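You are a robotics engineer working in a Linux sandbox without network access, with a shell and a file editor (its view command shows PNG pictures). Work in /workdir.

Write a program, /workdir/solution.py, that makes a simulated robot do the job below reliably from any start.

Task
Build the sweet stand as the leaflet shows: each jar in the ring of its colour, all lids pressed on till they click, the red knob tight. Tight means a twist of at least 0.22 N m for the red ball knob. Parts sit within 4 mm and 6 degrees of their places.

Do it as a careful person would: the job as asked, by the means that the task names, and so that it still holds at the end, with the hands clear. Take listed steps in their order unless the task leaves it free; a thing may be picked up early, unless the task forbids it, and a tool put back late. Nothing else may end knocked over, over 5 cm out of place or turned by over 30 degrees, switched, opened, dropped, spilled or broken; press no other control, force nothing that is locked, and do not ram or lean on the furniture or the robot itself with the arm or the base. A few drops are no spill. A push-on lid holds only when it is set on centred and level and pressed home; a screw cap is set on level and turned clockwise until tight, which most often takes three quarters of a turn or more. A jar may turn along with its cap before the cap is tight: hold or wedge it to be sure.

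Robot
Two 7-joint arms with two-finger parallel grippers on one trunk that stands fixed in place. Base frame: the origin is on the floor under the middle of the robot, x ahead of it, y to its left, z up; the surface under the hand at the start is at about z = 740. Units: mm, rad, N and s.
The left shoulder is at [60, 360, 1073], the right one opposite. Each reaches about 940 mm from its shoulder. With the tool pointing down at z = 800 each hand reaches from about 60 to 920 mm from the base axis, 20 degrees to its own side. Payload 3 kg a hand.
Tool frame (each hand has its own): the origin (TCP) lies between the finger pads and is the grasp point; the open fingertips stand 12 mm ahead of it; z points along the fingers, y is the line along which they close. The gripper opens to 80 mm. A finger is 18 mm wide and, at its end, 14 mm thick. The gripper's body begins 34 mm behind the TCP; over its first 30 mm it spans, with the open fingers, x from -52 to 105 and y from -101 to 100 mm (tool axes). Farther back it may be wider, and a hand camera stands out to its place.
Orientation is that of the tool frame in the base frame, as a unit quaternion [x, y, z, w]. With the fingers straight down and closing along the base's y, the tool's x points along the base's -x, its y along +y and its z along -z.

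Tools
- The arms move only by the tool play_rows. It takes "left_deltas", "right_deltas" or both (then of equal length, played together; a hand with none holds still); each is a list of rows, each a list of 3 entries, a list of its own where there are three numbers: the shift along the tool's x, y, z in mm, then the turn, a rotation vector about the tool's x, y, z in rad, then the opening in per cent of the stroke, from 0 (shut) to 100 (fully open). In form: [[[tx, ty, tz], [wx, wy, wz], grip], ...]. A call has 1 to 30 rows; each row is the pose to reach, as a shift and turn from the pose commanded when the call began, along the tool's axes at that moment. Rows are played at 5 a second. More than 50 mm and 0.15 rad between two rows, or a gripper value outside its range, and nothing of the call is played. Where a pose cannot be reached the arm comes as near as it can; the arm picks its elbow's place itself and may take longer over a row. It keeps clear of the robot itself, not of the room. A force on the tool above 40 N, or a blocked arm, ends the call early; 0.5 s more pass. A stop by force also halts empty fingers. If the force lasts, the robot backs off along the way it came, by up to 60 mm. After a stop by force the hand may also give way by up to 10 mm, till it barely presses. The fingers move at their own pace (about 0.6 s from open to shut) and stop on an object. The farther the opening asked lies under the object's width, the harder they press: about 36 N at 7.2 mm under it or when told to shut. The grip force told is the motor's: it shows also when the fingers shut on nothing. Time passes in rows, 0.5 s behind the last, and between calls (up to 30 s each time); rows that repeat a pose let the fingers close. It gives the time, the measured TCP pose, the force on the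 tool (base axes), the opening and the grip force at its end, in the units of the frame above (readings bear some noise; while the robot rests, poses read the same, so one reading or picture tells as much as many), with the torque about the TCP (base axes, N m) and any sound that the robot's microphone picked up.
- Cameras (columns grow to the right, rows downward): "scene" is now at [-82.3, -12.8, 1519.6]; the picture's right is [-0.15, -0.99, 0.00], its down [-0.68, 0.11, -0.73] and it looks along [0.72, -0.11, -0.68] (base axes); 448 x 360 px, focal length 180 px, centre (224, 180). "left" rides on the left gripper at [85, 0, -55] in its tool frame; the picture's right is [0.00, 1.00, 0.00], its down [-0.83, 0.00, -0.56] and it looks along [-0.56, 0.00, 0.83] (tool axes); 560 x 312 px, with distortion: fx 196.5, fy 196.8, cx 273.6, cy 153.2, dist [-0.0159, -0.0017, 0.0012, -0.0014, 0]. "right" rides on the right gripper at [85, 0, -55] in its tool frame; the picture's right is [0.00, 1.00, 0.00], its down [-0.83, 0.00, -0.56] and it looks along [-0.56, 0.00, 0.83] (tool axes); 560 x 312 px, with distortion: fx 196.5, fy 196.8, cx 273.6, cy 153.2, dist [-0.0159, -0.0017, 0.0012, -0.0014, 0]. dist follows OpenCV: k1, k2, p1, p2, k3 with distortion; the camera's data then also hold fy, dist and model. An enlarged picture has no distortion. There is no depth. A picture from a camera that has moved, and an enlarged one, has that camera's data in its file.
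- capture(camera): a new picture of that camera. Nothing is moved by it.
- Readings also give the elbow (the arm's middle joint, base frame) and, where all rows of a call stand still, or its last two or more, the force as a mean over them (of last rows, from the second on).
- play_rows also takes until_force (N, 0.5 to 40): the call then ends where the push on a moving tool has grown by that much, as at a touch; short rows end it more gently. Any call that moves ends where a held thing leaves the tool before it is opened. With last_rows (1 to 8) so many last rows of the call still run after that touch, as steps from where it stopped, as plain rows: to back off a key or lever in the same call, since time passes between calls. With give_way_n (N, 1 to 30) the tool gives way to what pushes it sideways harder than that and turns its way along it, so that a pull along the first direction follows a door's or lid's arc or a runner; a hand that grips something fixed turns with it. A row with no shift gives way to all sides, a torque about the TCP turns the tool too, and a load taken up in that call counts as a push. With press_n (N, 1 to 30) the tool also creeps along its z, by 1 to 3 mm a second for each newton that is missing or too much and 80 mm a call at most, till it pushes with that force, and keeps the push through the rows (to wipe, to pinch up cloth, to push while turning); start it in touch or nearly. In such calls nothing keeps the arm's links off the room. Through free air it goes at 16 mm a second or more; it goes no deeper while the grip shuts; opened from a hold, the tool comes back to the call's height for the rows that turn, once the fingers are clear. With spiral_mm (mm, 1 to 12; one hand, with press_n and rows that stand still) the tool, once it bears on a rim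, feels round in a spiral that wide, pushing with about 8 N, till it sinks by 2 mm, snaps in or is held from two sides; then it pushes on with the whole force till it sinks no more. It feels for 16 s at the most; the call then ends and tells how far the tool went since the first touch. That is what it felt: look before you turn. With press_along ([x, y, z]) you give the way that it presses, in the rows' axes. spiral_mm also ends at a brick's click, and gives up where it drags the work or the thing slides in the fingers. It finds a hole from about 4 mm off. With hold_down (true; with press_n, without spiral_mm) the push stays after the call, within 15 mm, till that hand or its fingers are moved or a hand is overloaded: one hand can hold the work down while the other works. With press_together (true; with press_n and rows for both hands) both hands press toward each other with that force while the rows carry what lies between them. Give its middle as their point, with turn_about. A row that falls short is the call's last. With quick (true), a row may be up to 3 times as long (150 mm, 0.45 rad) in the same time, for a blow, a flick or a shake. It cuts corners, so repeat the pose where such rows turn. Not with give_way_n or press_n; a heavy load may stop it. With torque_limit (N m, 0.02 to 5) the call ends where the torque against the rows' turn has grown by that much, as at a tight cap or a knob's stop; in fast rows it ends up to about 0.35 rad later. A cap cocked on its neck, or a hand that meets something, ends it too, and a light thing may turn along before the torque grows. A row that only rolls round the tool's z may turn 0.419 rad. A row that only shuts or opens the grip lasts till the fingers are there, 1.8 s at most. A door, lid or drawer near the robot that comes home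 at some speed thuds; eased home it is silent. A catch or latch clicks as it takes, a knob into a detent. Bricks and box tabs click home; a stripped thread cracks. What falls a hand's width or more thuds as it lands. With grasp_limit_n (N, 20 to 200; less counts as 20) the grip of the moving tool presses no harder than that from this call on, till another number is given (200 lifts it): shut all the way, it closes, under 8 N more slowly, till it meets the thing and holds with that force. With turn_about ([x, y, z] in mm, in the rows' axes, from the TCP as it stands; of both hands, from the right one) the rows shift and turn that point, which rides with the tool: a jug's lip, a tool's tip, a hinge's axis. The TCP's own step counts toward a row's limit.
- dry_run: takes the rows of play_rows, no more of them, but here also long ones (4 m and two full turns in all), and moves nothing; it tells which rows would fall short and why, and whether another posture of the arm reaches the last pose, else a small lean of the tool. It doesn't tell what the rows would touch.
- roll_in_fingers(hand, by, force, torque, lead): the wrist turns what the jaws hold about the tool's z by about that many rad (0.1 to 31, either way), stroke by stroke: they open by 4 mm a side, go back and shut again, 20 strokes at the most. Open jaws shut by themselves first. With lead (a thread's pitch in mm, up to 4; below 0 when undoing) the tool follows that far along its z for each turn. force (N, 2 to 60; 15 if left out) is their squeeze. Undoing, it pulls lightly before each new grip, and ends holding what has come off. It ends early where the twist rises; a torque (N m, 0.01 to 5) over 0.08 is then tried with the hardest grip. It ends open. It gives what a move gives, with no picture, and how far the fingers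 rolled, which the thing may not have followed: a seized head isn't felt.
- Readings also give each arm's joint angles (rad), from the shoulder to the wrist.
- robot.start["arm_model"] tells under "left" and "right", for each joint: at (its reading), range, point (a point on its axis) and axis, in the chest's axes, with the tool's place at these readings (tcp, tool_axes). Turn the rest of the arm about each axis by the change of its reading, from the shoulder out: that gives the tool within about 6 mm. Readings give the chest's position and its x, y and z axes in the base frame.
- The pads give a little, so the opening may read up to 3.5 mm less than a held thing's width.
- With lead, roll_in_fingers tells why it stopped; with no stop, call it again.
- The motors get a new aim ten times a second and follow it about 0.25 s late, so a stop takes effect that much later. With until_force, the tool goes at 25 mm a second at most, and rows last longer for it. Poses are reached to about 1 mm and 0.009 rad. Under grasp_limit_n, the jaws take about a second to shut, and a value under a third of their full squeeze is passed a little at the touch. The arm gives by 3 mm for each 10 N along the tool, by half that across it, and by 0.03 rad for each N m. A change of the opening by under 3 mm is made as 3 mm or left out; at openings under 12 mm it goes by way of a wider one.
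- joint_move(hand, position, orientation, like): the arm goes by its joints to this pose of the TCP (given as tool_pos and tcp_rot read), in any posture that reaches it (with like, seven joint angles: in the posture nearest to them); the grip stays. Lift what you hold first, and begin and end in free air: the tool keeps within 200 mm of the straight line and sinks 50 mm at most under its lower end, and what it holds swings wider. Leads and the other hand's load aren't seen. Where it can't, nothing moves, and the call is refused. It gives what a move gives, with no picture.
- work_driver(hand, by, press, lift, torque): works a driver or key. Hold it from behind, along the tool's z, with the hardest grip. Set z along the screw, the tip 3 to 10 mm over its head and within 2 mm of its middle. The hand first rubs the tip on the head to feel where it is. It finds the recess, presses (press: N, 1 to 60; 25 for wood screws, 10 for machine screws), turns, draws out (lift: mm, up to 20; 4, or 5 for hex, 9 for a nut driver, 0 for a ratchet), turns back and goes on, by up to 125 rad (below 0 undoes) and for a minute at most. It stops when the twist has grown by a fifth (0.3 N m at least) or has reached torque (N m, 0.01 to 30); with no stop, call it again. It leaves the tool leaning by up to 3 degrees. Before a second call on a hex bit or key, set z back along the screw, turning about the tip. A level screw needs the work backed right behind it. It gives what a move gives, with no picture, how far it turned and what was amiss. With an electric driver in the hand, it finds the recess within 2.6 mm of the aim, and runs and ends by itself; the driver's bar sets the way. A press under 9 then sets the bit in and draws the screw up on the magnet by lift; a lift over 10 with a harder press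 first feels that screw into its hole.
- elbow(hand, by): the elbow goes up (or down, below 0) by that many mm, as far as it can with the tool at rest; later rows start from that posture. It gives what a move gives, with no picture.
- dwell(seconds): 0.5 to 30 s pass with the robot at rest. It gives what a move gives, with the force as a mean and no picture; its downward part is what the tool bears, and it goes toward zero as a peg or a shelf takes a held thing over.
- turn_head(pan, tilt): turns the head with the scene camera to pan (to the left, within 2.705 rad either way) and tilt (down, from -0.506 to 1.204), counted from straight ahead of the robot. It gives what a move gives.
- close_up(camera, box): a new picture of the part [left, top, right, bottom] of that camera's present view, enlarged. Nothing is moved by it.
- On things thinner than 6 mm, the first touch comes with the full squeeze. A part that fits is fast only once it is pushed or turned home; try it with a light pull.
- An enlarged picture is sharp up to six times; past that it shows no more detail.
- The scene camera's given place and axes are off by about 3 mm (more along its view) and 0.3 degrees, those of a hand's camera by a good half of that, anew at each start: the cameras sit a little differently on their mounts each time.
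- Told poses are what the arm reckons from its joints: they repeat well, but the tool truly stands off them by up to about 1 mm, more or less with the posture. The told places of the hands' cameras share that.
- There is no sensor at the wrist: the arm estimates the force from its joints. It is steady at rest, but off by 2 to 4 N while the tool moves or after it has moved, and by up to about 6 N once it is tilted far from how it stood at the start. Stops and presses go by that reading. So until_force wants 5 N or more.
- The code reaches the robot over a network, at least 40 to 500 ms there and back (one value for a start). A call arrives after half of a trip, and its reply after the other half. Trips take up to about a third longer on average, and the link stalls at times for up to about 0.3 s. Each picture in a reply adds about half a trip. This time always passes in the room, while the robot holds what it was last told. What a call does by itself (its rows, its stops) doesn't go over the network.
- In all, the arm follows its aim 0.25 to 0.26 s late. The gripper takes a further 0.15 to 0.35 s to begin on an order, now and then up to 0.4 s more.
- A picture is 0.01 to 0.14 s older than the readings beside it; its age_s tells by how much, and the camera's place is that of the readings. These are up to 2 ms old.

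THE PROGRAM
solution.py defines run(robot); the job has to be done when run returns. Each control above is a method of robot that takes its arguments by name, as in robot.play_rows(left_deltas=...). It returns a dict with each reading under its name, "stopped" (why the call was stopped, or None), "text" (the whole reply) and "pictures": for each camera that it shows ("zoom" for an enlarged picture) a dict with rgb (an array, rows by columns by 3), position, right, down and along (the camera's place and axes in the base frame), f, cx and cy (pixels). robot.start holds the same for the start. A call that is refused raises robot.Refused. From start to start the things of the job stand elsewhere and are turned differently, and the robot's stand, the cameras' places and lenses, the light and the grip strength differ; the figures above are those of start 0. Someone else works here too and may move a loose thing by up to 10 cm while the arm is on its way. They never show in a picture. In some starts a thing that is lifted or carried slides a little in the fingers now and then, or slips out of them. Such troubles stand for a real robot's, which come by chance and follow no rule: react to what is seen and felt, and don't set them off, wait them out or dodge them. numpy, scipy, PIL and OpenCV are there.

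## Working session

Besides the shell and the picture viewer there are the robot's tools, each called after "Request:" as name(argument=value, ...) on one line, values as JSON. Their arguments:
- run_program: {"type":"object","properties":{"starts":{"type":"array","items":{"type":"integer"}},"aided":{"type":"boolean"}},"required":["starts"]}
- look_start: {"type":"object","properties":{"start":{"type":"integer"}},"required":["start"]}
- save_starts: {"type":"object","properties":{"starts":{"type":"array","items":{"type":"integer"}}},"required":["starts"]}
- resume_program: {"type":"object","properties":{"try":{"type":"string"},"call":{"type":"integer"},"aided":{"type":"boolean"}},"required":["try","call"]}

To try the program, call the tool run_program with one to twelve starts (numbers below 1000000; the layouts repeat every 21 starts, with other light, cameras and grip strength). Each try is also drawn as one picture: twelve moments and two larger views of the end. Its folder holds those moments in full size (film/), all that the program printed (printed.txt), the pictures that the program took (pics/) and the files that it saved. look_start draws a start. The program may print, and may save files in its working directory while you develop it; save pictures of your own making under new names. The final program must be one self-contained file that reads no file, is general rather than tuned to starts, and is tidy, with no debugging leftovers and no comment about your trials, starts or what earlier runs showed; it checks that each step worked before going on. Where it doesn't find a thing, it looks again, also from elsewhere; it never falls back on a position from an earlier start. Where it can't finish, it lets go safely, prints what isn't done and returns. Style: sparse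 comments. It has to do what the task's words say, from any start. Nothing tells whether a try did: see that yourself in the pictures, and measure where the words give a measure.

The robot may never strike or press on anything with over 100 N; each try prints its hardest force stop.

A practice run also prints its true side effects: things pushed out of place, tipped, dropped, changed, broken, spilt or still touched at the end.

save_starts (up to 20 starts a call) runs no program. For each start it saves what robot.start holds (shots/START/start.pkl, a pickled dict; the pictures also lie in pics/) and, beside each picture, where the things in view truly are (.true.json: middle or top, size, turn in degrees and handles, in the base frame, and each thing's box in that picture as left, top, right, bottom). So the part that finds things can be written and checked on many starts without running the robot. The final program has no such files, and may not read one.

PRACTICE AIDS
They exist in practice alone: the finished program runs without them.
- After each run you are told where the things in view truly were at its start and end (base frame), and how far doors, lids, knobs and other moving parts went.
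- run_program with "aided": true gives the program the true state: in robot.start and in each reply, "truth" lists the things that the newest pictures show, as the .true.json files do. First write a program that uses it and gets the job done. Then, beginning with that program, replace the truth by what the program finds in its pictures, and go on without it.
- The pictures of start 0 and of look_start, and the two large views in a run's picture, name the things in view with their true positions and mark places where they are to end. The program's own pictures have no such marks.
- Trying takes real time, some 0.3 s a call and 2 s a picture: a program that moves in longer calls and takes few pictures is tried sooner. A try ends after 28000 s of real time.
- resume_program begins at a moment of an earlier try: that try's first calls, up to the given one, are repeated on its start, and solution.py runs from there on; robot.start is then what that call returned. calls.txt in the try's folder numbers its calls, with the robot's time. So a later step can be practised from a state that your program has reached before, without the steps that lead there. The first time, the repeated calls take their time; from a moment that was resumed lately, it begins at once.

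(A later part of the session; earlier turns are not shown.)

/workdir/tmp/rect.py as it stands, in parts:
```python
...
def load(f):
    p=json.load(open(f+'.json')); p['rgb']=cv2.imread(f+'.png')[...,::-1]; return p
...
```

```bash
cd /workdir && ls runs && for d in runs/*; do echo $d $(ls $d/pics 2>/dev/null | grep png | wc -l); done; ls runs/00[1-5]*/pics | grep png | tr '\n' ' '; ls tmp; ls shots/3 shots/3/pics
```

```text
002_start1
003_start0
004_start0
005_start7
006_start0
007_start0
008_start0
009_start0
runs/002_start1 3
runs/003_start0 14
runs/004_start0 23
runs/005_start7 15
runs/006_start0 20
runs/007_start0 3
runs/008_start0 18
runs/009_start0 28
000_left.png 000_right.png 000_scene.png 000_left.png 000_right.png 000_scene.png 002_right.png 003_zoom.png 005_right.png 006_zoom.png 007_zoom.png 008_zoom.png 009_zoom.png 012_right.png 013_zoom.png 015_left.png 016_zoom.png 000_left.png 000_right.png 000_scene.png 002_zoom.png 003_zoom.png 004_zoom.png 005_zoom.png 006_zoom.png 007_zoom.png 008_zoom.png 009_zoom.png 011_right.png 012_zoom.png 014_zoom.png 016_right.png 017_zoom.png 018_zoom.png 021_left.png 022_zoom.png 025_left.png 026_zoom.png 027_zoom.png 028_zoom.png 000_left.png 000_right.png 000_scene.png 003_left.png 004_zoom.png 007_left.png 008_zoom.png 010_left.png 012_zoom.png 013_zoom.png 016_left.png 017_zoom.png 019_zoom.png 020_zoom.png 023_zoom.png c006.npy
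geo.py
m.png
m2.png
mont.py
reach.py
rect.py
sheet.py
sheet_left.png
sheet_right.png
sheet_scene.png
shots/3:
pics
start.pkl

shots/3/pics:
000_left.json
000_left.png
000_left.true.json
000_right.json
000_right.png
000_right.true.json
000_scene.json
000_scene.png
000_scene.true.json
```

View /workdir/tmp/sheet_scene.png

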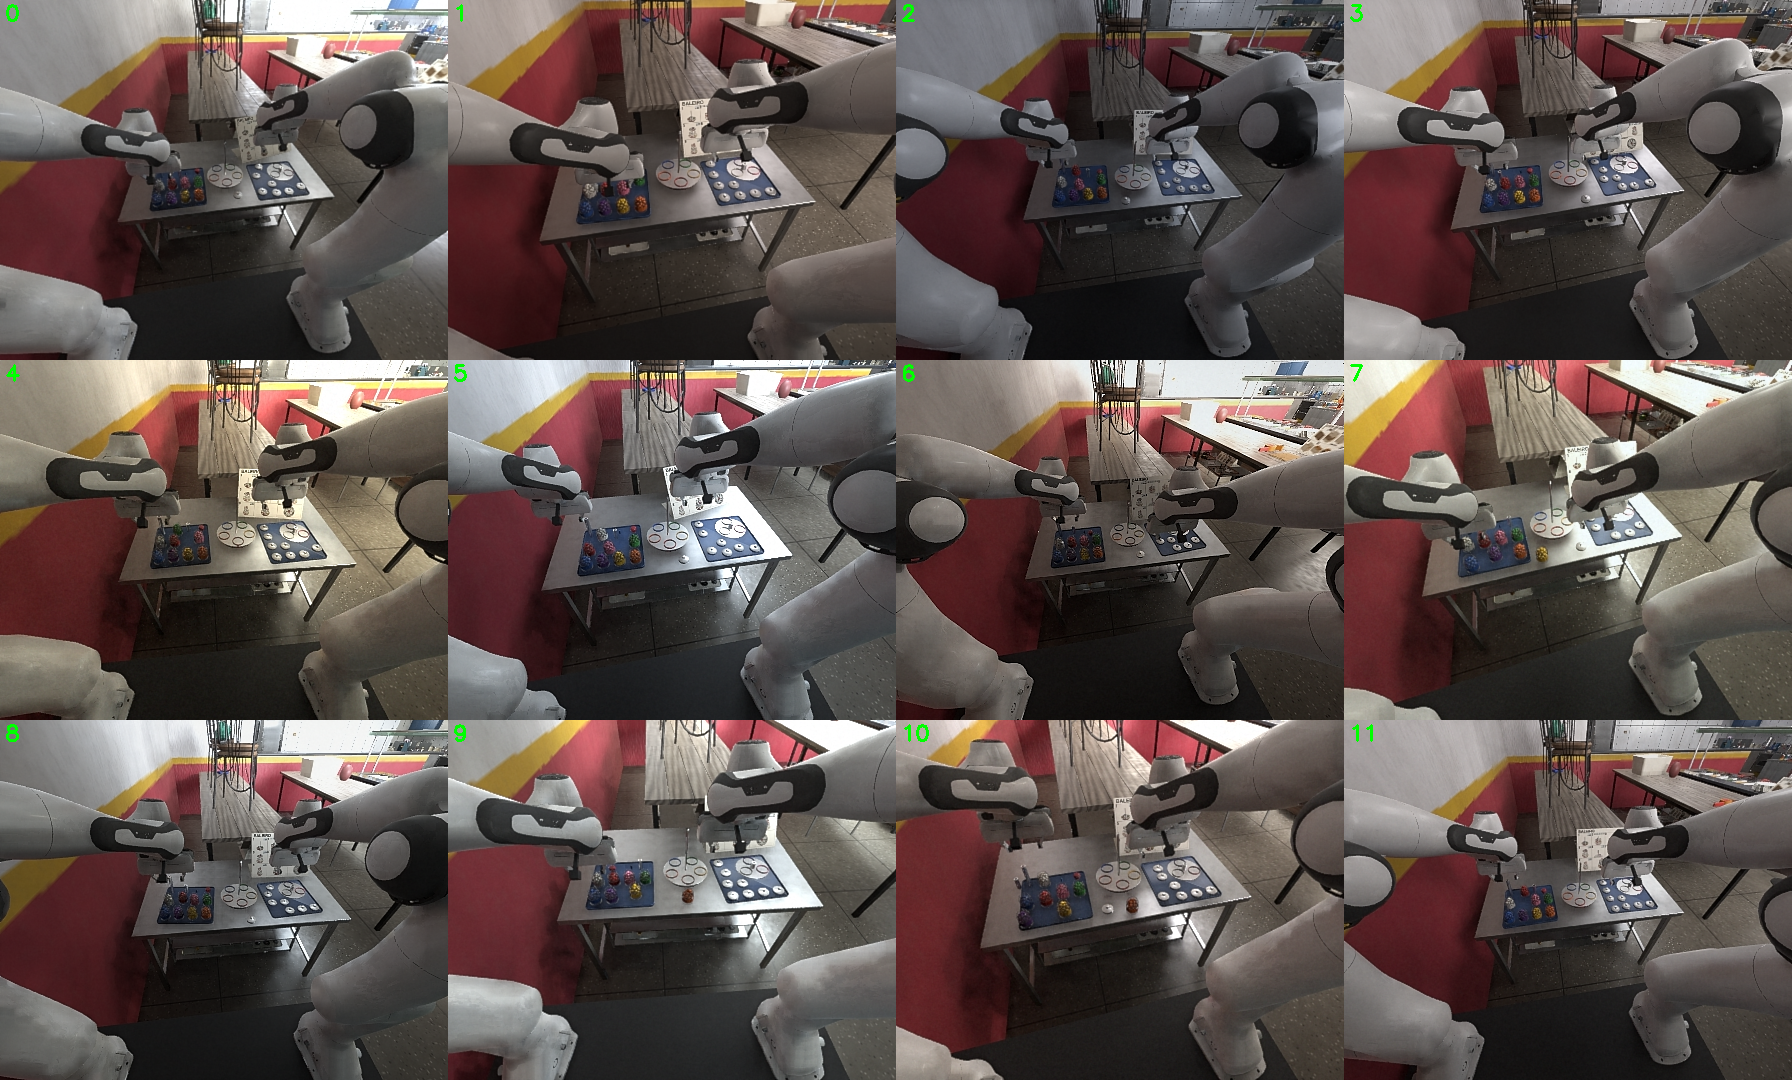

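```bash
cd /workdir && cat tmp/mont.py; python3 tmp/mont.py tmp/m.png 3 1 0 runs/004_start0/pics/00[2-9]_zoom.png; cat runs/004_start0/calls.txt | head -12
```

```text
import sys,cv2,numpy as np
out,n,sc,rot=sys.argv[1],int(sys.argv[2]),float(sys.argv[3]),int(sys.argv[4])
ims=[]
for f in sys.argv[5:]:
    im=cv2.imread(f)
    if rot: im=im[::-1,::-1].copy()
    im=cv2.resize(im,None,fx=sc,fy=sc,interpolation=cv2.INTER_CUBIC if sc>1 else cv2.INTER_AREA)
    cv2.putText(im,f.split('/')[-1][:-4],(4,14),0,0.45,(0,255,0),1)
    ims.append(im)
H=max(i.shape[0] for i in ims);W=max(i.shape[1] for i in ims)
ims=[cv2.copyMakeBorder(i,0,H-i.shape[0],0,W-i.shape[1],0) for i in ims]
while len(ims)%n: ims.append(np.zeros_like(ims[0]))
cv2.imwrite(out,np.vstack([np.hstack(ims[i:i+n]) for i in range(0,len(ims),n)]))
1 1.8 s play_rows
2 2.0 s close_up
3 2.1 s close_up
4 2.2 s close_up
5 2.3 s close_up
6 2.4 s close_up
7 2.5 s close_up
8 2.6 s close_up
9 2.7 s close_up
10 4.9 s play_rows
11 5.0 s capture
12 5.1 s close_up
```

View /workdir/tmp/m.png

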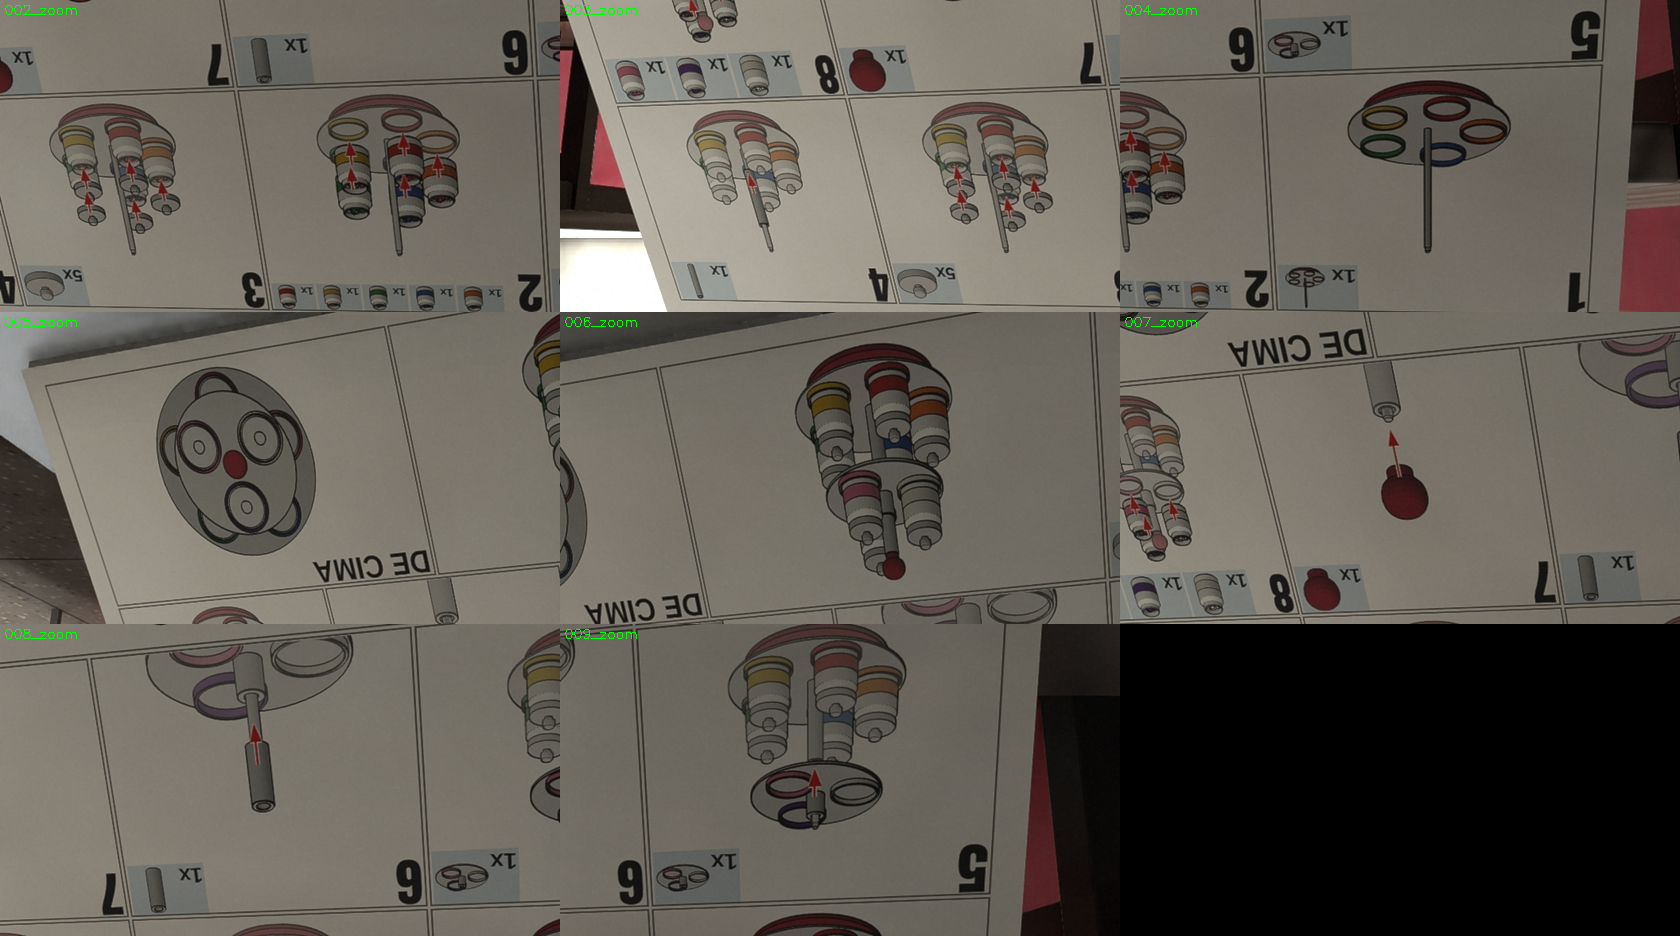

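```bash
cd /workdir && python3 tmp/mont.py tmp/m.png 3 1 1 runs/005_start7/pics/0{03,04,07,08,10,12,13,16,17,19,20,23}_*.png; ls runs/009_start0/pics/*.png runs/008_start0/pics/*.png | tr '\n' ' '; grep -n "" runs/009_start0/calls.txt | sed -n 80,125p | cut -d: -f2 | tr '\n' ';'
```

```text
runs/008_start0/pics/000_left.png runs/008_start0/pics/000_right.png runs/008_start0/pics/000_scene.png runs/008_start0/pics/001_scene.png runs/008_start0/pics/013_right.png runs/008_start0/pics/021_right.png runs/008_start0/pics/026_scene.png runs/008_start0/pics/037_right.png runs/008_start0/pics/042_right.png runs/008_start0/pics/047_scene.png runs/008_start0/pics/057_right.png runs/008_start0/pics/066_right.png runs/008_start0/pics/075_scene.png runs/008_start0/pics/076_zoom.png runs/008_start0/pics/087_right.png runs/008_start0/pics/093_right.png runs/008_start0/pics/101_scene.png runs/008_start0/pics/102_zoom.png runs/009_start0/pics/104_scene.png runs/009_start0/pics/117_right.png runs/009_start0/pics/125_right.png runs/009_start0/pics/141_left.png runs/009_start0/pics/147_left.png runs/009_start0/pics/152_scene.png runs/009_start0/pics/163_right.png runs/009_start0/pics/170_right.png runs/009_start0/pics/171_scene.png runs/009_start0/pics/177_right.png runs/009_start0/pics/181_scene.png runs/009_start0/pics/190_right.png runs/009_start0/pics/195_right.png runs/009_start0/pics/196_scene.png runs/009_start0/pics/200_right.png runs/009_start0/pics/203_scene.png runs/009_start0/pics/214_left.png runs/009_start0/pics/219_left.png runs/009_start0/pics/224_scene.png runs/009_start0/pics/235_right.png runs/009_start0/pics/239_right.png runs/009_start0/pics/244_scene.png runs/009_start0/pics/245_right.png runs/009_start0/pics/256_left.png runs/009_start0/pics/260_left.png runs/009_start0/pics/264_zoom.png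 runs/009_start0/pics/276_right.png runs/009_start0/pics/281_zoom.png 80 147.8 s play_rows;81 149.2 s play_rows;82 149.2 s capture;83 151.5 s joint_move;84 153.6 s joint_move;85 156.6 s play_rows;86 157.9 s joint_move;87 160.1 s joint_move;88 161.4 s joint_move;89 163.0 s joint_move;90 167.3 s play_rows;91 169.2 s play_rows;92 171.2 s play_rows;93 171.2 s capture;94 173.0 s joint_move;95 174.1 s joint_move;96 176.0 s joint_move;97 177.8 s joint_move;98 178.6 s joint_move;99 182.5 s play_rows;100 182.5 s capture;101 186.6 s play_rows;102 187.9 s play_rows;103 189.3 s play_rows;104 191.7 s joint_move;105 193.4 s joint_move;106 198.7 s play_rows;107 200.9 s joint_move;108 203.0 s joint_move;109 203.8 s joint_move;110 208.7 s play_rows;111 210.1 s play_rows;112 211.4 s play_rows;113 211.4 s capture;114 212.7 s joint_move;115 213.9 s joint_move;116 215.2 s joint_move;117 216.0 s joint_move;118 220.5 s play_rows;119 220.6 s capture;120 224.4 s play_rows;121 225.8 s play_rows;122 226.9 s play_rows;123 227.0 s capture;124 229.4 s joint_move;125 231.0 s joint_move;
```

View /workdir/tmp/m.png

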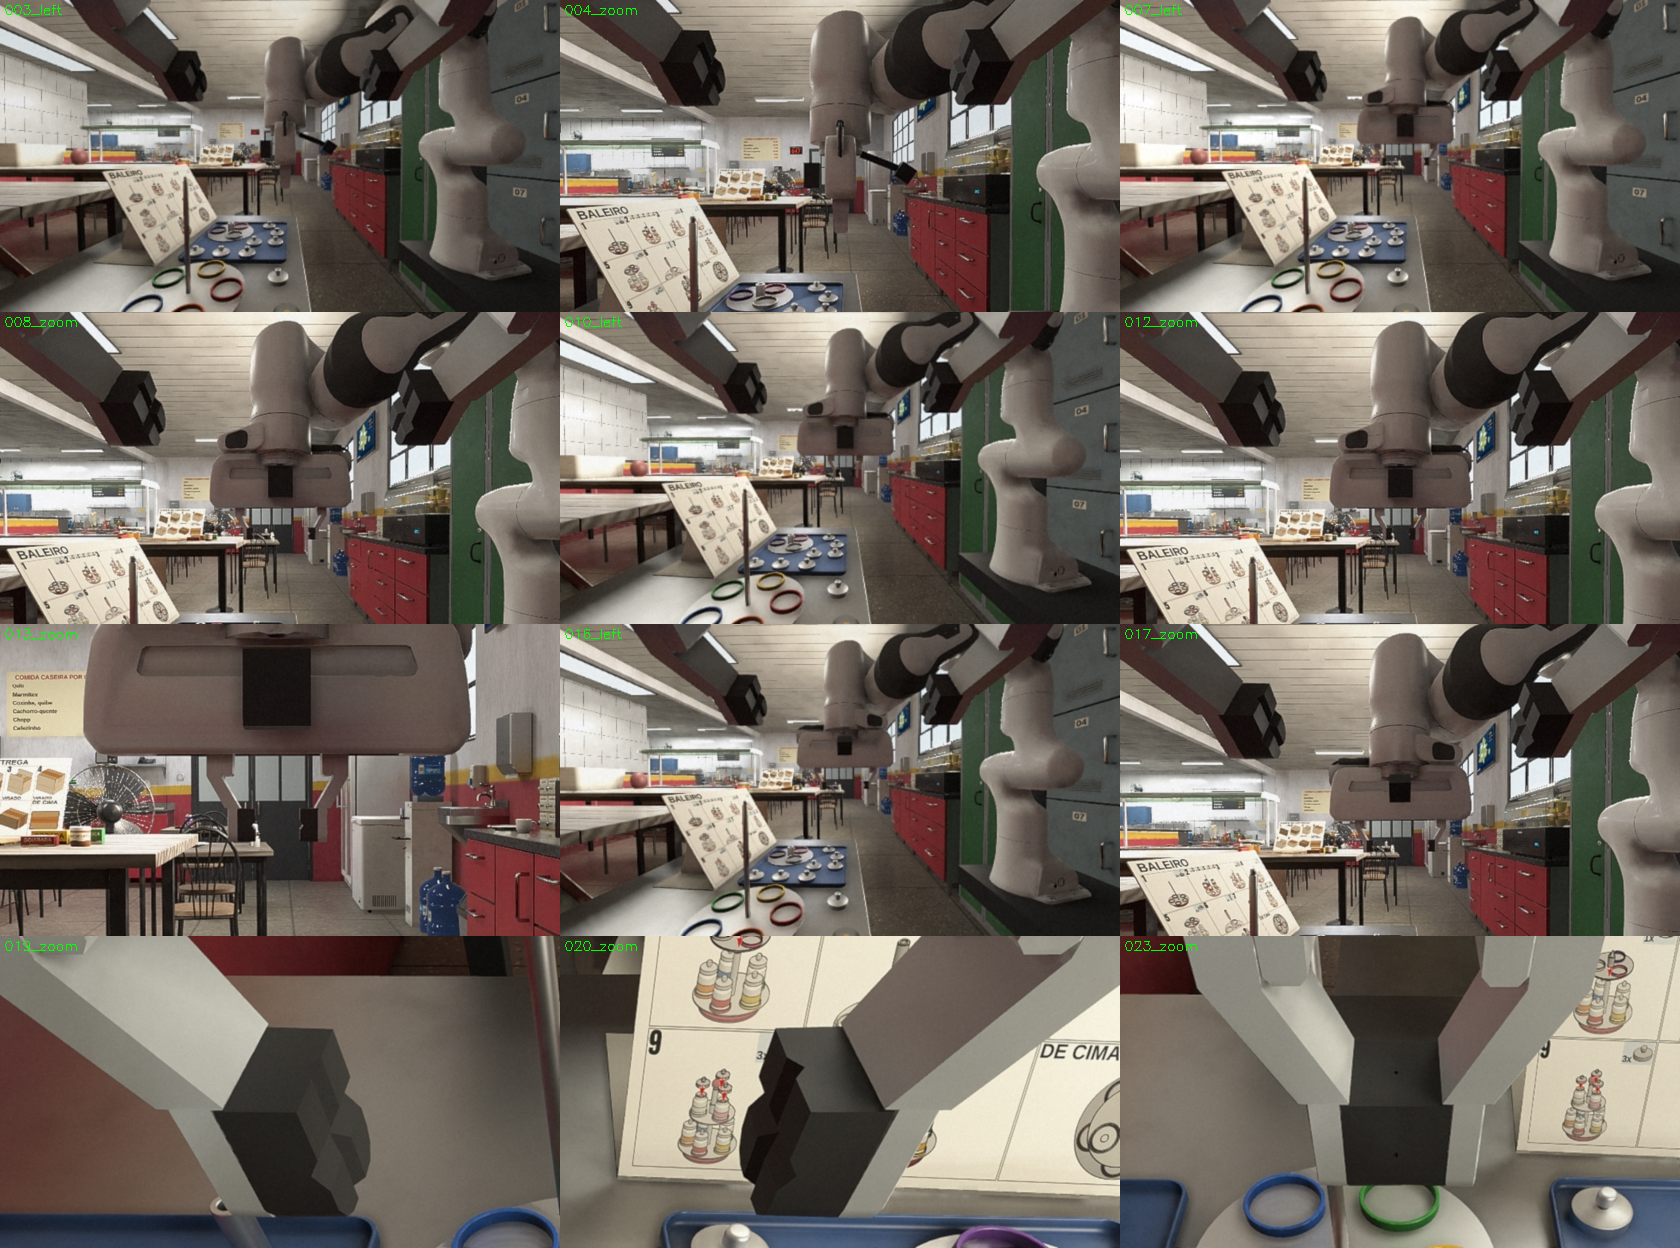

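```bash
cd /workdir && python3 tmp/mont.py tmp/m.png 3 1 1 runs/008_start0/pics/0{13,21,57,66}_right.png runs/008_start0/pics/076_zoom.png runs/009_start0/pics/{195_right,200_right,235_right,239_right,264_zoom,276_right,281_zoom}.png; python3 tmp/mont.py tmp/m2.png 3 1 1 runs/006_start0/pics/*zoom.png
```

```text
(no output)
```

View /workdir/tmp/m.png

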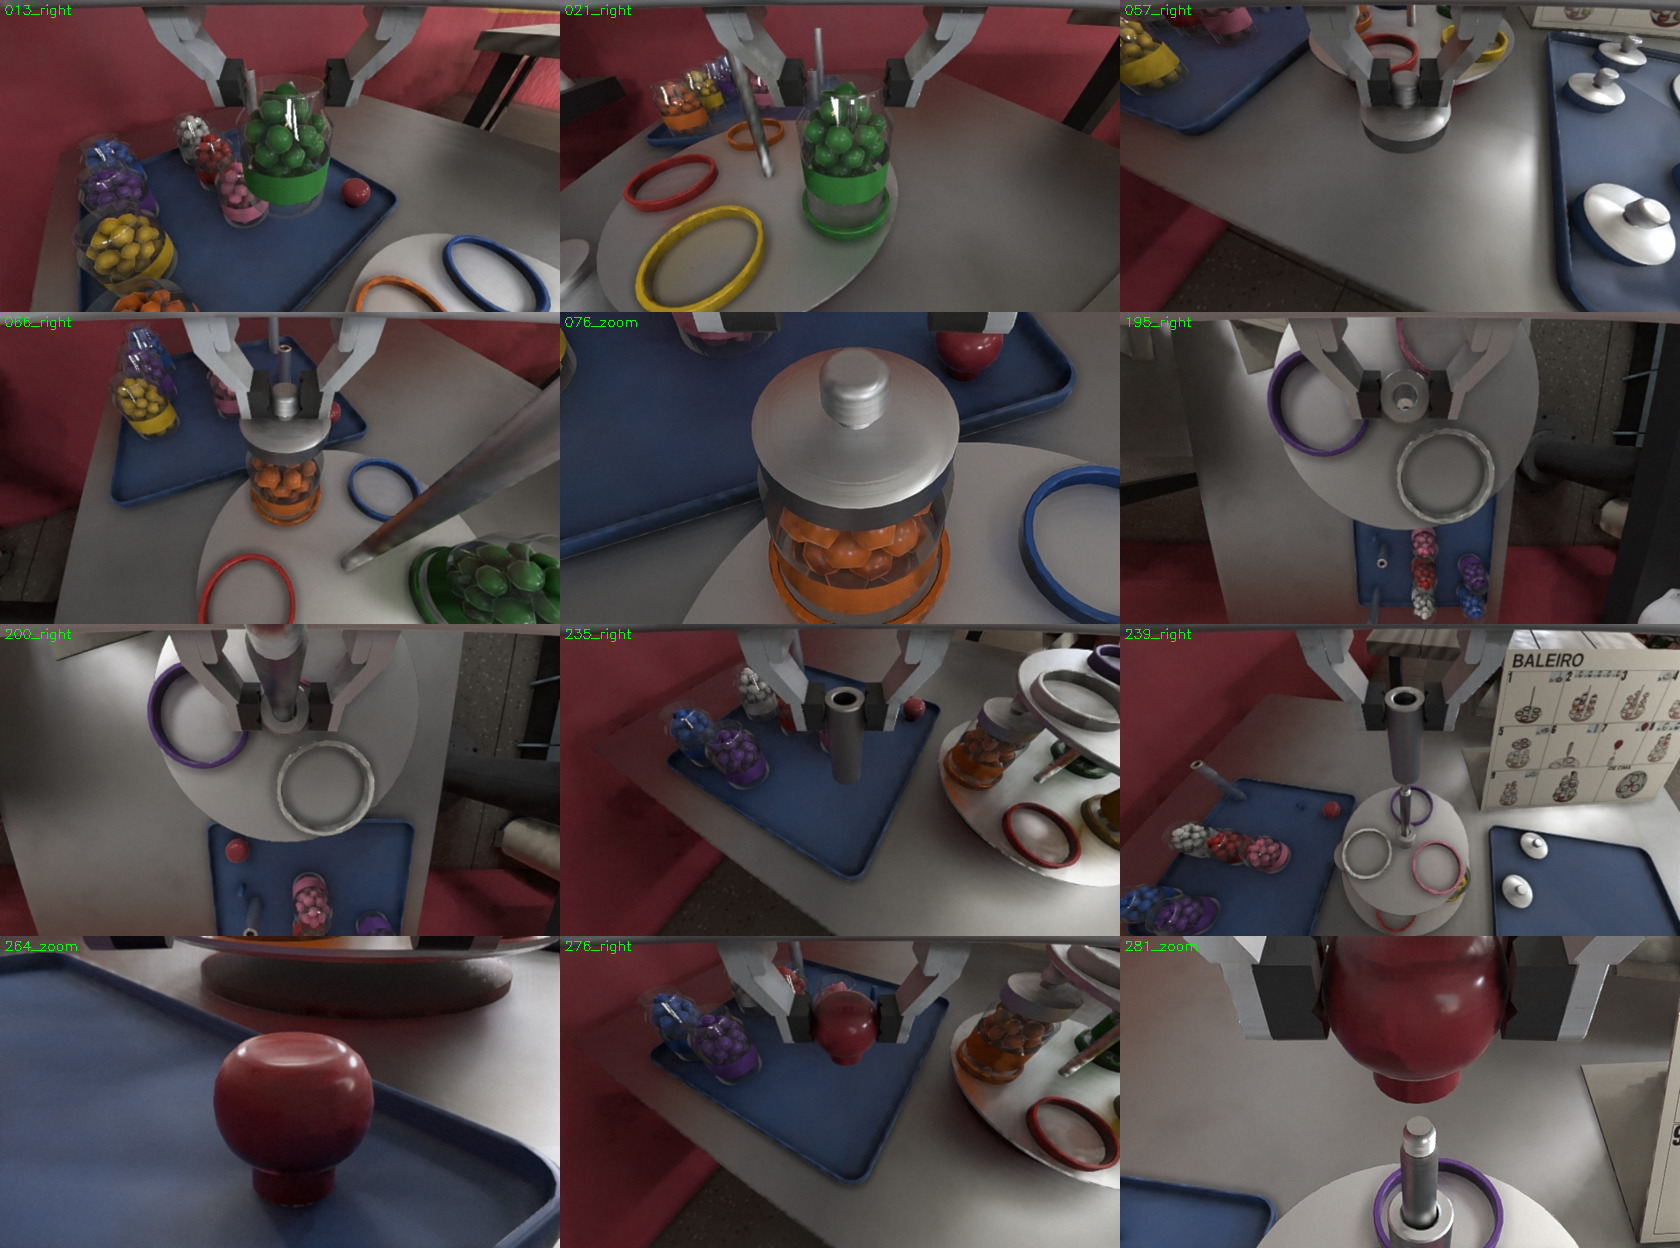

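View /workdir/tmp/m2.png

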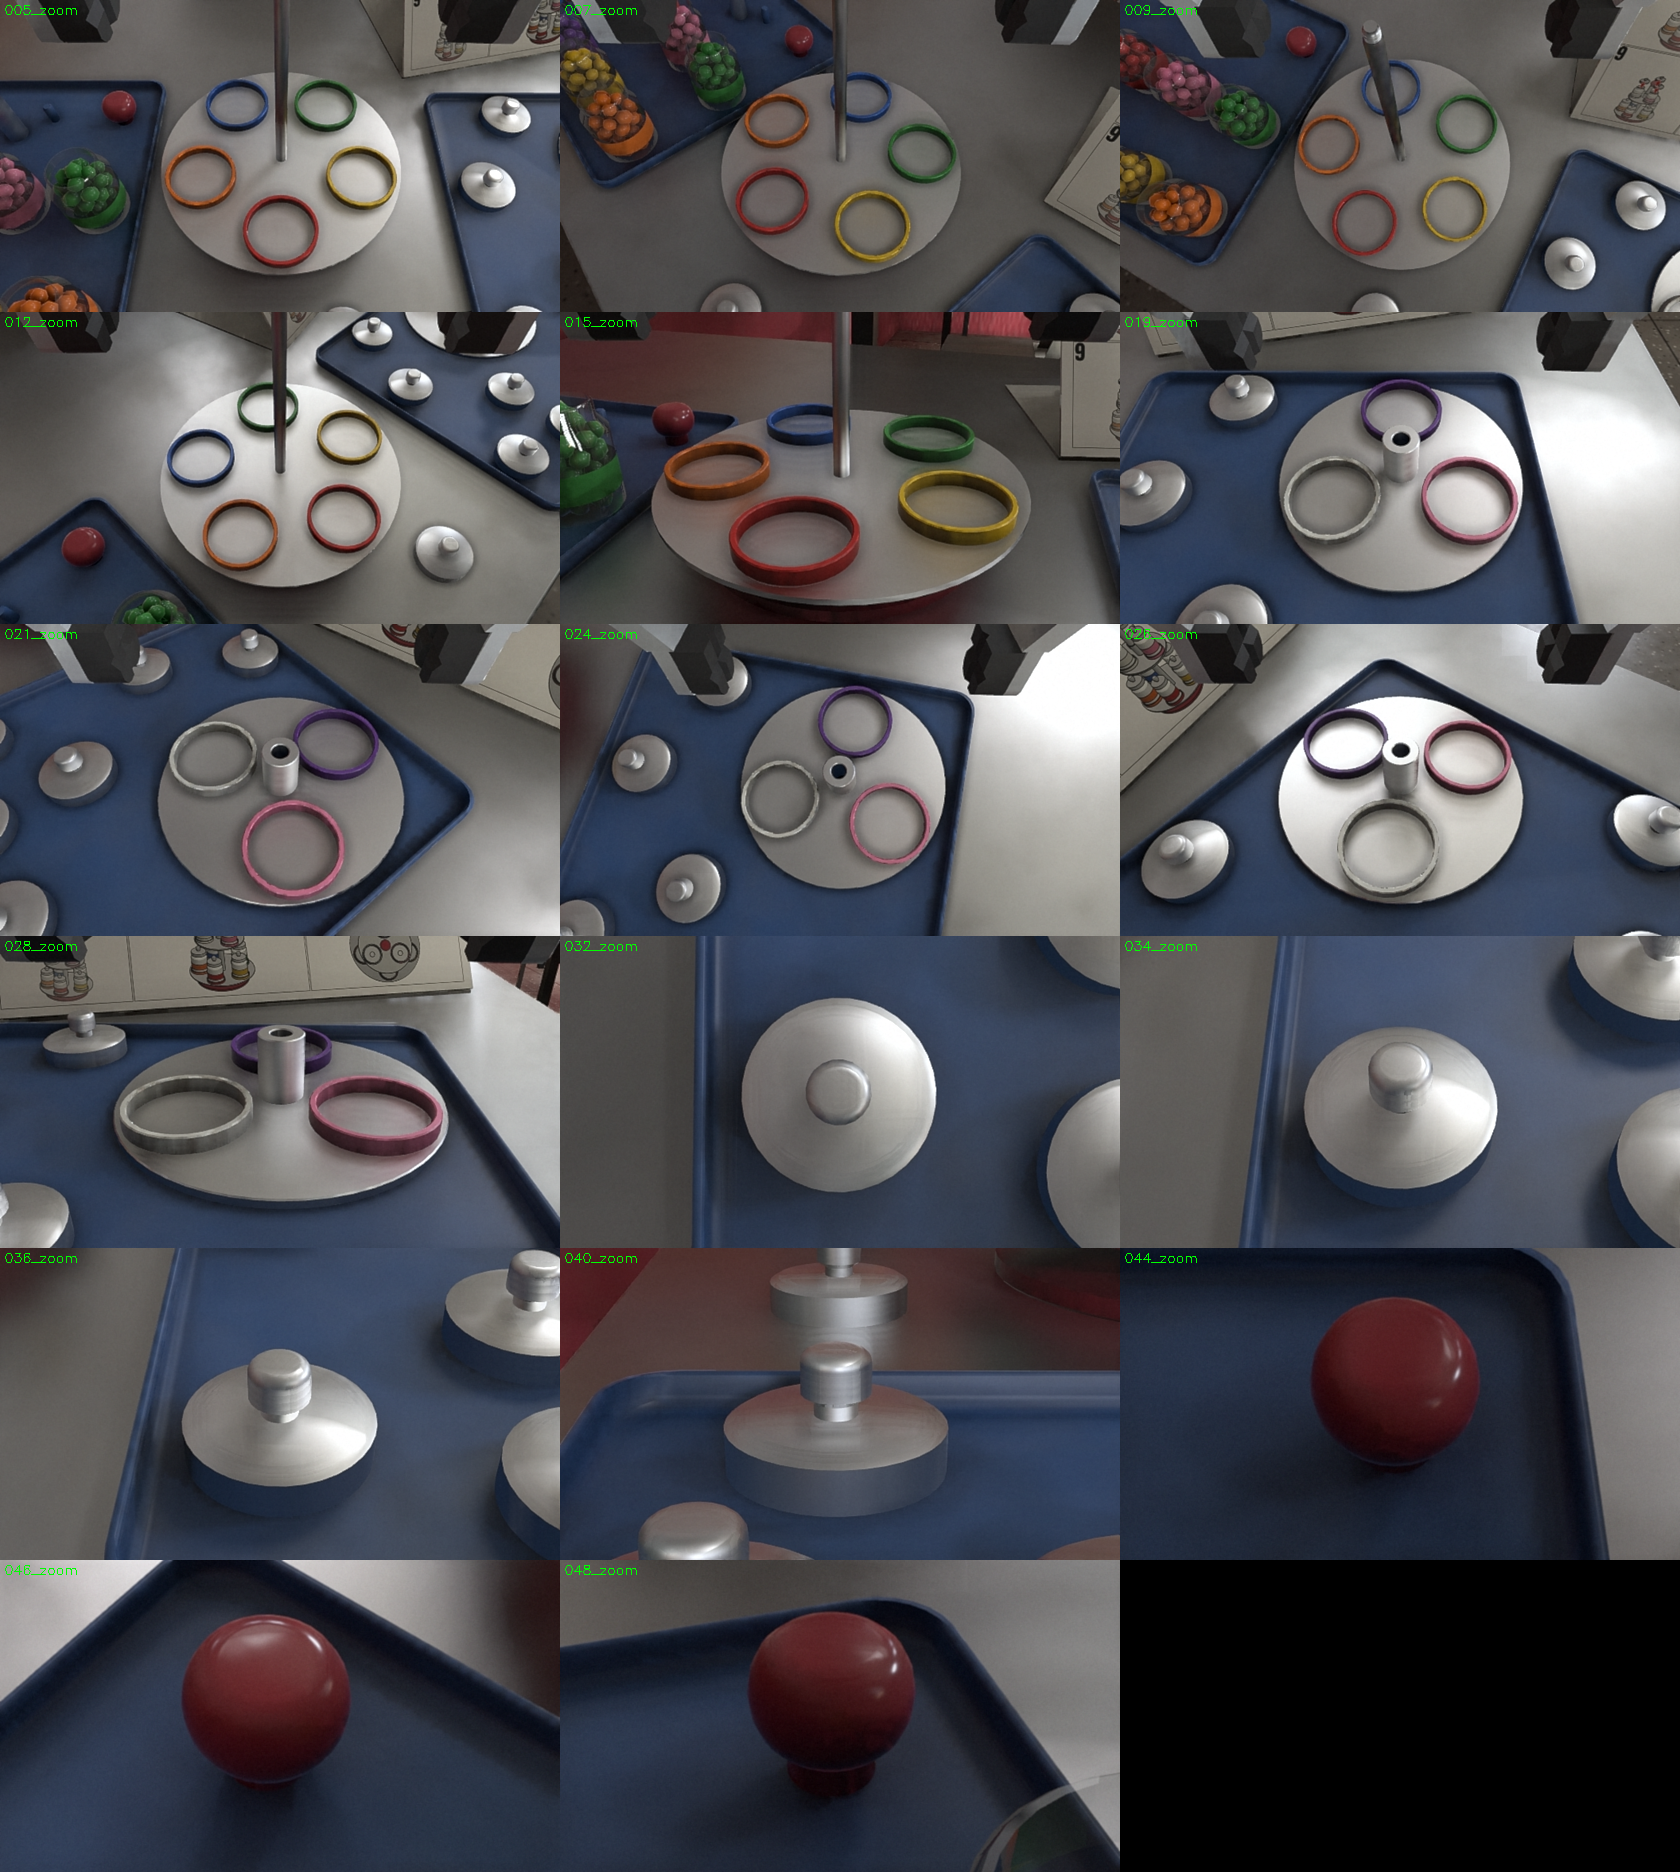

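```bash
cd /workdir && python3 - <<'E'
import json,numpy as np,pickle
for s in range(20):
    T=json.load(open(f'shots/{s}/pics/000_scene.true.json'))
    T=T if isinstance(T,list) else T[[k for k in T if isinstance(T[k],list)][0]]
    st=pickle.load(open(f'shots/{s}/start.pkl','rb'))
    sh=np.array(st['arm_model']['right']['point'][0])+st['chest position']
    b=[t for t in T if t['name'].startswith('sweet')][0]
    print(s,np.round(b['centre'][:2]),round(b['yaw']+90,1),np.round(sh),round(np.hypot(*(np.array(b['centre'][:2])-sh[:2]))), b['foot_top_z'])
print(json.dumps(b))
print(json.dumps(T[0]))
print(st.keys()); print({k:(v if k!='rgb' else v.shape) for k,v in st['pictures']['right'].items()})
E
ls start0 start0/pics; cat runs/009_start0/printed.txt | tail -60
```

```text
0 [ 752. -142.] 0.0 [  60. -360. 1073.] 725 [740.0, 1009.0]
1 [ 778. -209.] -3.0 [  60. -360. 1073.] 734 [740.0, 1009.0]
2 [ 723. -204.] -1.0 [  60. -360. 1073.] 681 [740.0, 1009.0]
3 [ 750. -199.] -5.0 [  60. -360. 1073.] 708 [740.0, 1009.0]
4 [ 767. -153.] 0.0 [  60. -360. 1073.] 737 [740.0, 1009.0]
5 [ 732. -143.] -2.0 [  60. -360. 1073.] 706 [740.0, 1009.0]
6 [ 751. -199.] 2.0 [  60. -360. 1073.] 709 [740.0, 1009.0]
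7 [ 757. -191.] 4.0 [  60. -360. 1073.] 717 [740.0, 1009.0]
8 [ 789. -195.] 4.0 [  60. -360. 1073.] 747 [740.0, 1009.0]
9 [ 763. -138.] 3.0 [  60. -360. 1073.] 737 [740.0, 1009.0]
10 [ 768. -216.] 1.0 [  60. -360. 1073.] 723 [740.0, 1009.0]
11 [ 728. -202.] -7.0 [  60. -360. 1073.] 686 [740.0, 1009.0]
12 [ 743. -209.] 4.0 [  60. -360. 1073.] 699 [740.0, 1009.0]
13 [ 714. -204.] -2.0 [  60. -360. 1073.] 672 [740.0, 1009.0]
14 [ 725. -195.] 2.0 [  60. -360. 1073.] 685 [740.0, 1009.0]
15 [ 785. -189.] -1.0 [  60. -360. 1073.] 745 [740.0, 1009.0]
16 [ 732. -215.] 0.0 [  60. -360. 1073.] 687 [740.0, 1009.0]
17 [ 784. -207.] 1.0 [  60. -360. 1073.] 740 [740.0, 1009.0]
18 [ 758. -164.] 1.0 [  60. -360. 1073.] 725 [740.0, 1009.0]
19 [ 773. -209.] -2.0 [  60. -360. 1073.] 729 [740.0, 1009.0]
{"name": "sweet stand base", "centre": [773.0, -209.0, 874.0], "size": [224.0, 224.0, 269.0], "yaw": -92.0, "tilt": 0, "foot_top_z": [740.0, 1009.0], "box": [208, 139, 248, 192]}
{"name": "sweet stand base", "centre": [773.0, -209.0, 874.0], "size": [224.0, 224.0, 269.0], "yaw": -92.0, "tilt": 0, "foot_top_z": [740.0, 1009.0], "box": [208, 139, 248, 192]}
dict_keys(['stopped', 'text', 'time', 'left_tool_pos', 'left_tcp_rot', 'left_wrist_force', 'left_wrist_torque', 'left_opening', 'left_finger_force', 'left_joint angles', 'left_elbow', 'right_tool_pos', 'right_tcp_rot', 'right_wrist_force', 'right_wrist_torque', 'right_opening', 'right_finger_force', 'right_joint angles', 'right_elbow', 'chest position', 'chest axes', 'head pan, tilt', 'pictures', 'arm_model'])
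{'position': array([ 351.4, -290.8, 1100.5]), 'right': array([-9.0e-04,  1.0e+00, -1.2e-03]), 'down': array([0.8276, 0.0015, 0.5613]), 'along': array([ 5.613e-01, -6.000e-04, -8.276e-01]), 'f': 196.5, 'cx': 273.6, 'cy': 153.2, 'fy': 196.8, 'dist': array([-0.0159, -0.0017,  0.0012, -0.0014,  0.    ]), 'model': 'radial', 'age_s': 0.051, 'rgb': (312, 560, 3)}
start0:
pics

start0/pics:
000_left.json
000_left.png
000_right.json
000_right.png
000_scene.json
000_scene.png
   TRUTH long spacer sleeve [821.0, 258.0, 806.0] [744.0, 869.0] 1.0 0
  pitch 55 0.04 1.23 70.0 110.0
  pitch 60 0.05 1.19 0.0 110.0
  plan time 1.5341902960000002
gripped 0.0 [-0.  0. -0.] [-0.8  2.  -1.9]
lifted 0.0 [-1.5  2.3 -3.4] None
   TRUTH long spacer sleeve [821.0, 258.0, 806.0] [744.0, 869.0] 1.0 0
 slide [  0.1   0.5 215.1] [0.  1.5 0.4] None
 slide [  0.2   0.7 149.4] [-1.9  2.6 -0.9] None
 slide [  0.6   0.9 127.8] [ 0.2  1.7 -1.5] stopped in row 9 (right hand): the force on the tool changed by as much as was asked; the commanded pose now lies on the row's line, as far along as the tool got
 slide [  0.7   0.4 127.9] [-0.5  1.1 -1.7] stopped in row 3 (right hand): the force on the tool changed by as much as was asked; the commanded pose now lies on the row's line, as far along as the tool got
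 down [  0.5   0.6 127.9] [-0.8  0.6 -1. ] stopped in row 2 (right hand): the force on the tool changed by as much as was asked; the commanded pose now lies on the row's line, as far along as the tool got
   TRUTH sweet stand base [752.0, -142.0, 874.0] [740.0, 1009.0] -90.0 0
   TRUTH long spacer sleeve [821.0, 258.0, 806.0] [744.0, 869.0] 1.0 0
  pitch -40 0.01 1.35 -90.0 -90.0
  pitch -45 0.01 0.9 -90.0 -90.0
  pitch -50 0.01 0.9 -90.0 -90.0
  plan time 3.0409202529999995
gripped 23.7 [-0.3  0.5  0.1] [-2.5  1.8 -0.8]
lifted 23.7 [-0.9  1.7 -4.7] None
   TRUTH upper tier [752.0, -143.0, 1046.0] [1026.0, 1067.0] -90.0 0
 slide [ 0.1  0.8 90.4] [-1.1  1.5 -2.4] None
 slide [-0.4 -0.3 11.6] [-1.5  2.9 -2.1] None
 down [-0.3 -0.  -4.2] [-0.9  2.7 -2. ] None
   TRUTH sweet stand base [752.0, -142.0, 874.0] [740.0, 1009.0] -90.0 0
   TRUTH upper tier [752.0, -142.0, 889.0] [865.0, 914.0] -90.0 2
  pitch 0 0.0 0.0 -20.0 -29.999999999999996
  pitch 10 0.22 0.0 -140.0 -29.999999999999996
  pitch 20 0.69 0.0 70.0 -29.999999999999996
  pitch 30 1.08 0.0 -70.0 -29.999999999999996
  plan time 4.709814638000001
gripped 19.2 [ 0.4 -0.6  0.4] [ 1.5  0.  -0.3]
lifted 19.2 [2.4 0.3 0.5] None
 near [-0.  -0.3 12.6] [1.6 0.5 0.3] None
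 down [ 0.1 -0.  -0.3] [ 1.7 -0.2  0.8] stopped in row 17 (left hand): the force on the tool changed by as much as was asked; the commanded pose now lies on the row's line, as far along as the tool got
   TRUTH short spacer sleeve [604.0, 28.0, 774.0] [744.0, 804.0] -153.0 0
  pitch 0 0.0 1.06 29.999999999999996 10.0
  pitch 10 0.0 1.1 40.0 20.0
  pitch 20 0.0 1.13 40.0 20.0
  plan time 2.659388756000002
gripped 19.2 [ 0.1  0.5 -0.3] [-0.9  1.4  2.4]
lifted 19.2 [-0.5  1.8 -1.7] None
 slide [-1.1  0.1 12.1] [ 0.7  1.1 -1. ] None
 down [-0.1  0.2 -1.8] [-0.5  0.7  0. ] stopped in row 17 (right hand): the force on the tool changed by as much as was asked; the commanded pose now lies on the row's line, as far along as the tool got
   TRUTH short spacer sleeve [752.0, -142.0, 940.0] [909.0, 970.0] -174.0 1
   TRUTH upper tier [752.0, -142.0, 889.0] [865.0, 914.0] -90.0 2
  pitch 0 inf 0.0 -180.0 -20.0
  pitch 10 inf 0.0 -180.0 -29.999999999999996
  pitch 20 0.32 0.0 -59.99999999999999 -29.999999999999996
  pitch 30 0.01 0.0 -70.0 -40.0
  plan time 1.9810359930000025
gripped 31.4 [ 0.7 -0.6  0.7] [ 0.2 -1.2  2.6]
lifted 31.4 [-0.7  0.4 -0.2] None
 near [ 0.2 -1.2 12.2] [-1.  -0.7  0.5] None
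 down [ 0.5  0.2 -0.2] [-1.4  1.7  1.7] stopped in row 17 (left hand): the force on the tool changed by as much as was asked; the commanded pose now lies on the row's line, as far along as the tool got
  pitch 0 0.0 0.19 29.999999999999996 10.0
  plan time 0.8355238719999996
gripped 32.3 [-0.4  0.3  0. ] [0.3 1.1 1.3]
lifted 32.3 [-0.6  2.2 -1. ] None
 down [-0.  -0.3  6.6] [-0.4  0.2  2.1] stopped in row 23 (right hand): the force on the tool changed by as much as was asked; the commanded pose now lies on the row's line, as far along as the tool got ["right joints allow a turn about the tool's z of: [2.094, -4.014]", "stopped in row 23 (right hand): the force on the tool changed by as much as was asked; the commanded pose now lies on the row's line, as far along as the tool got"]
```

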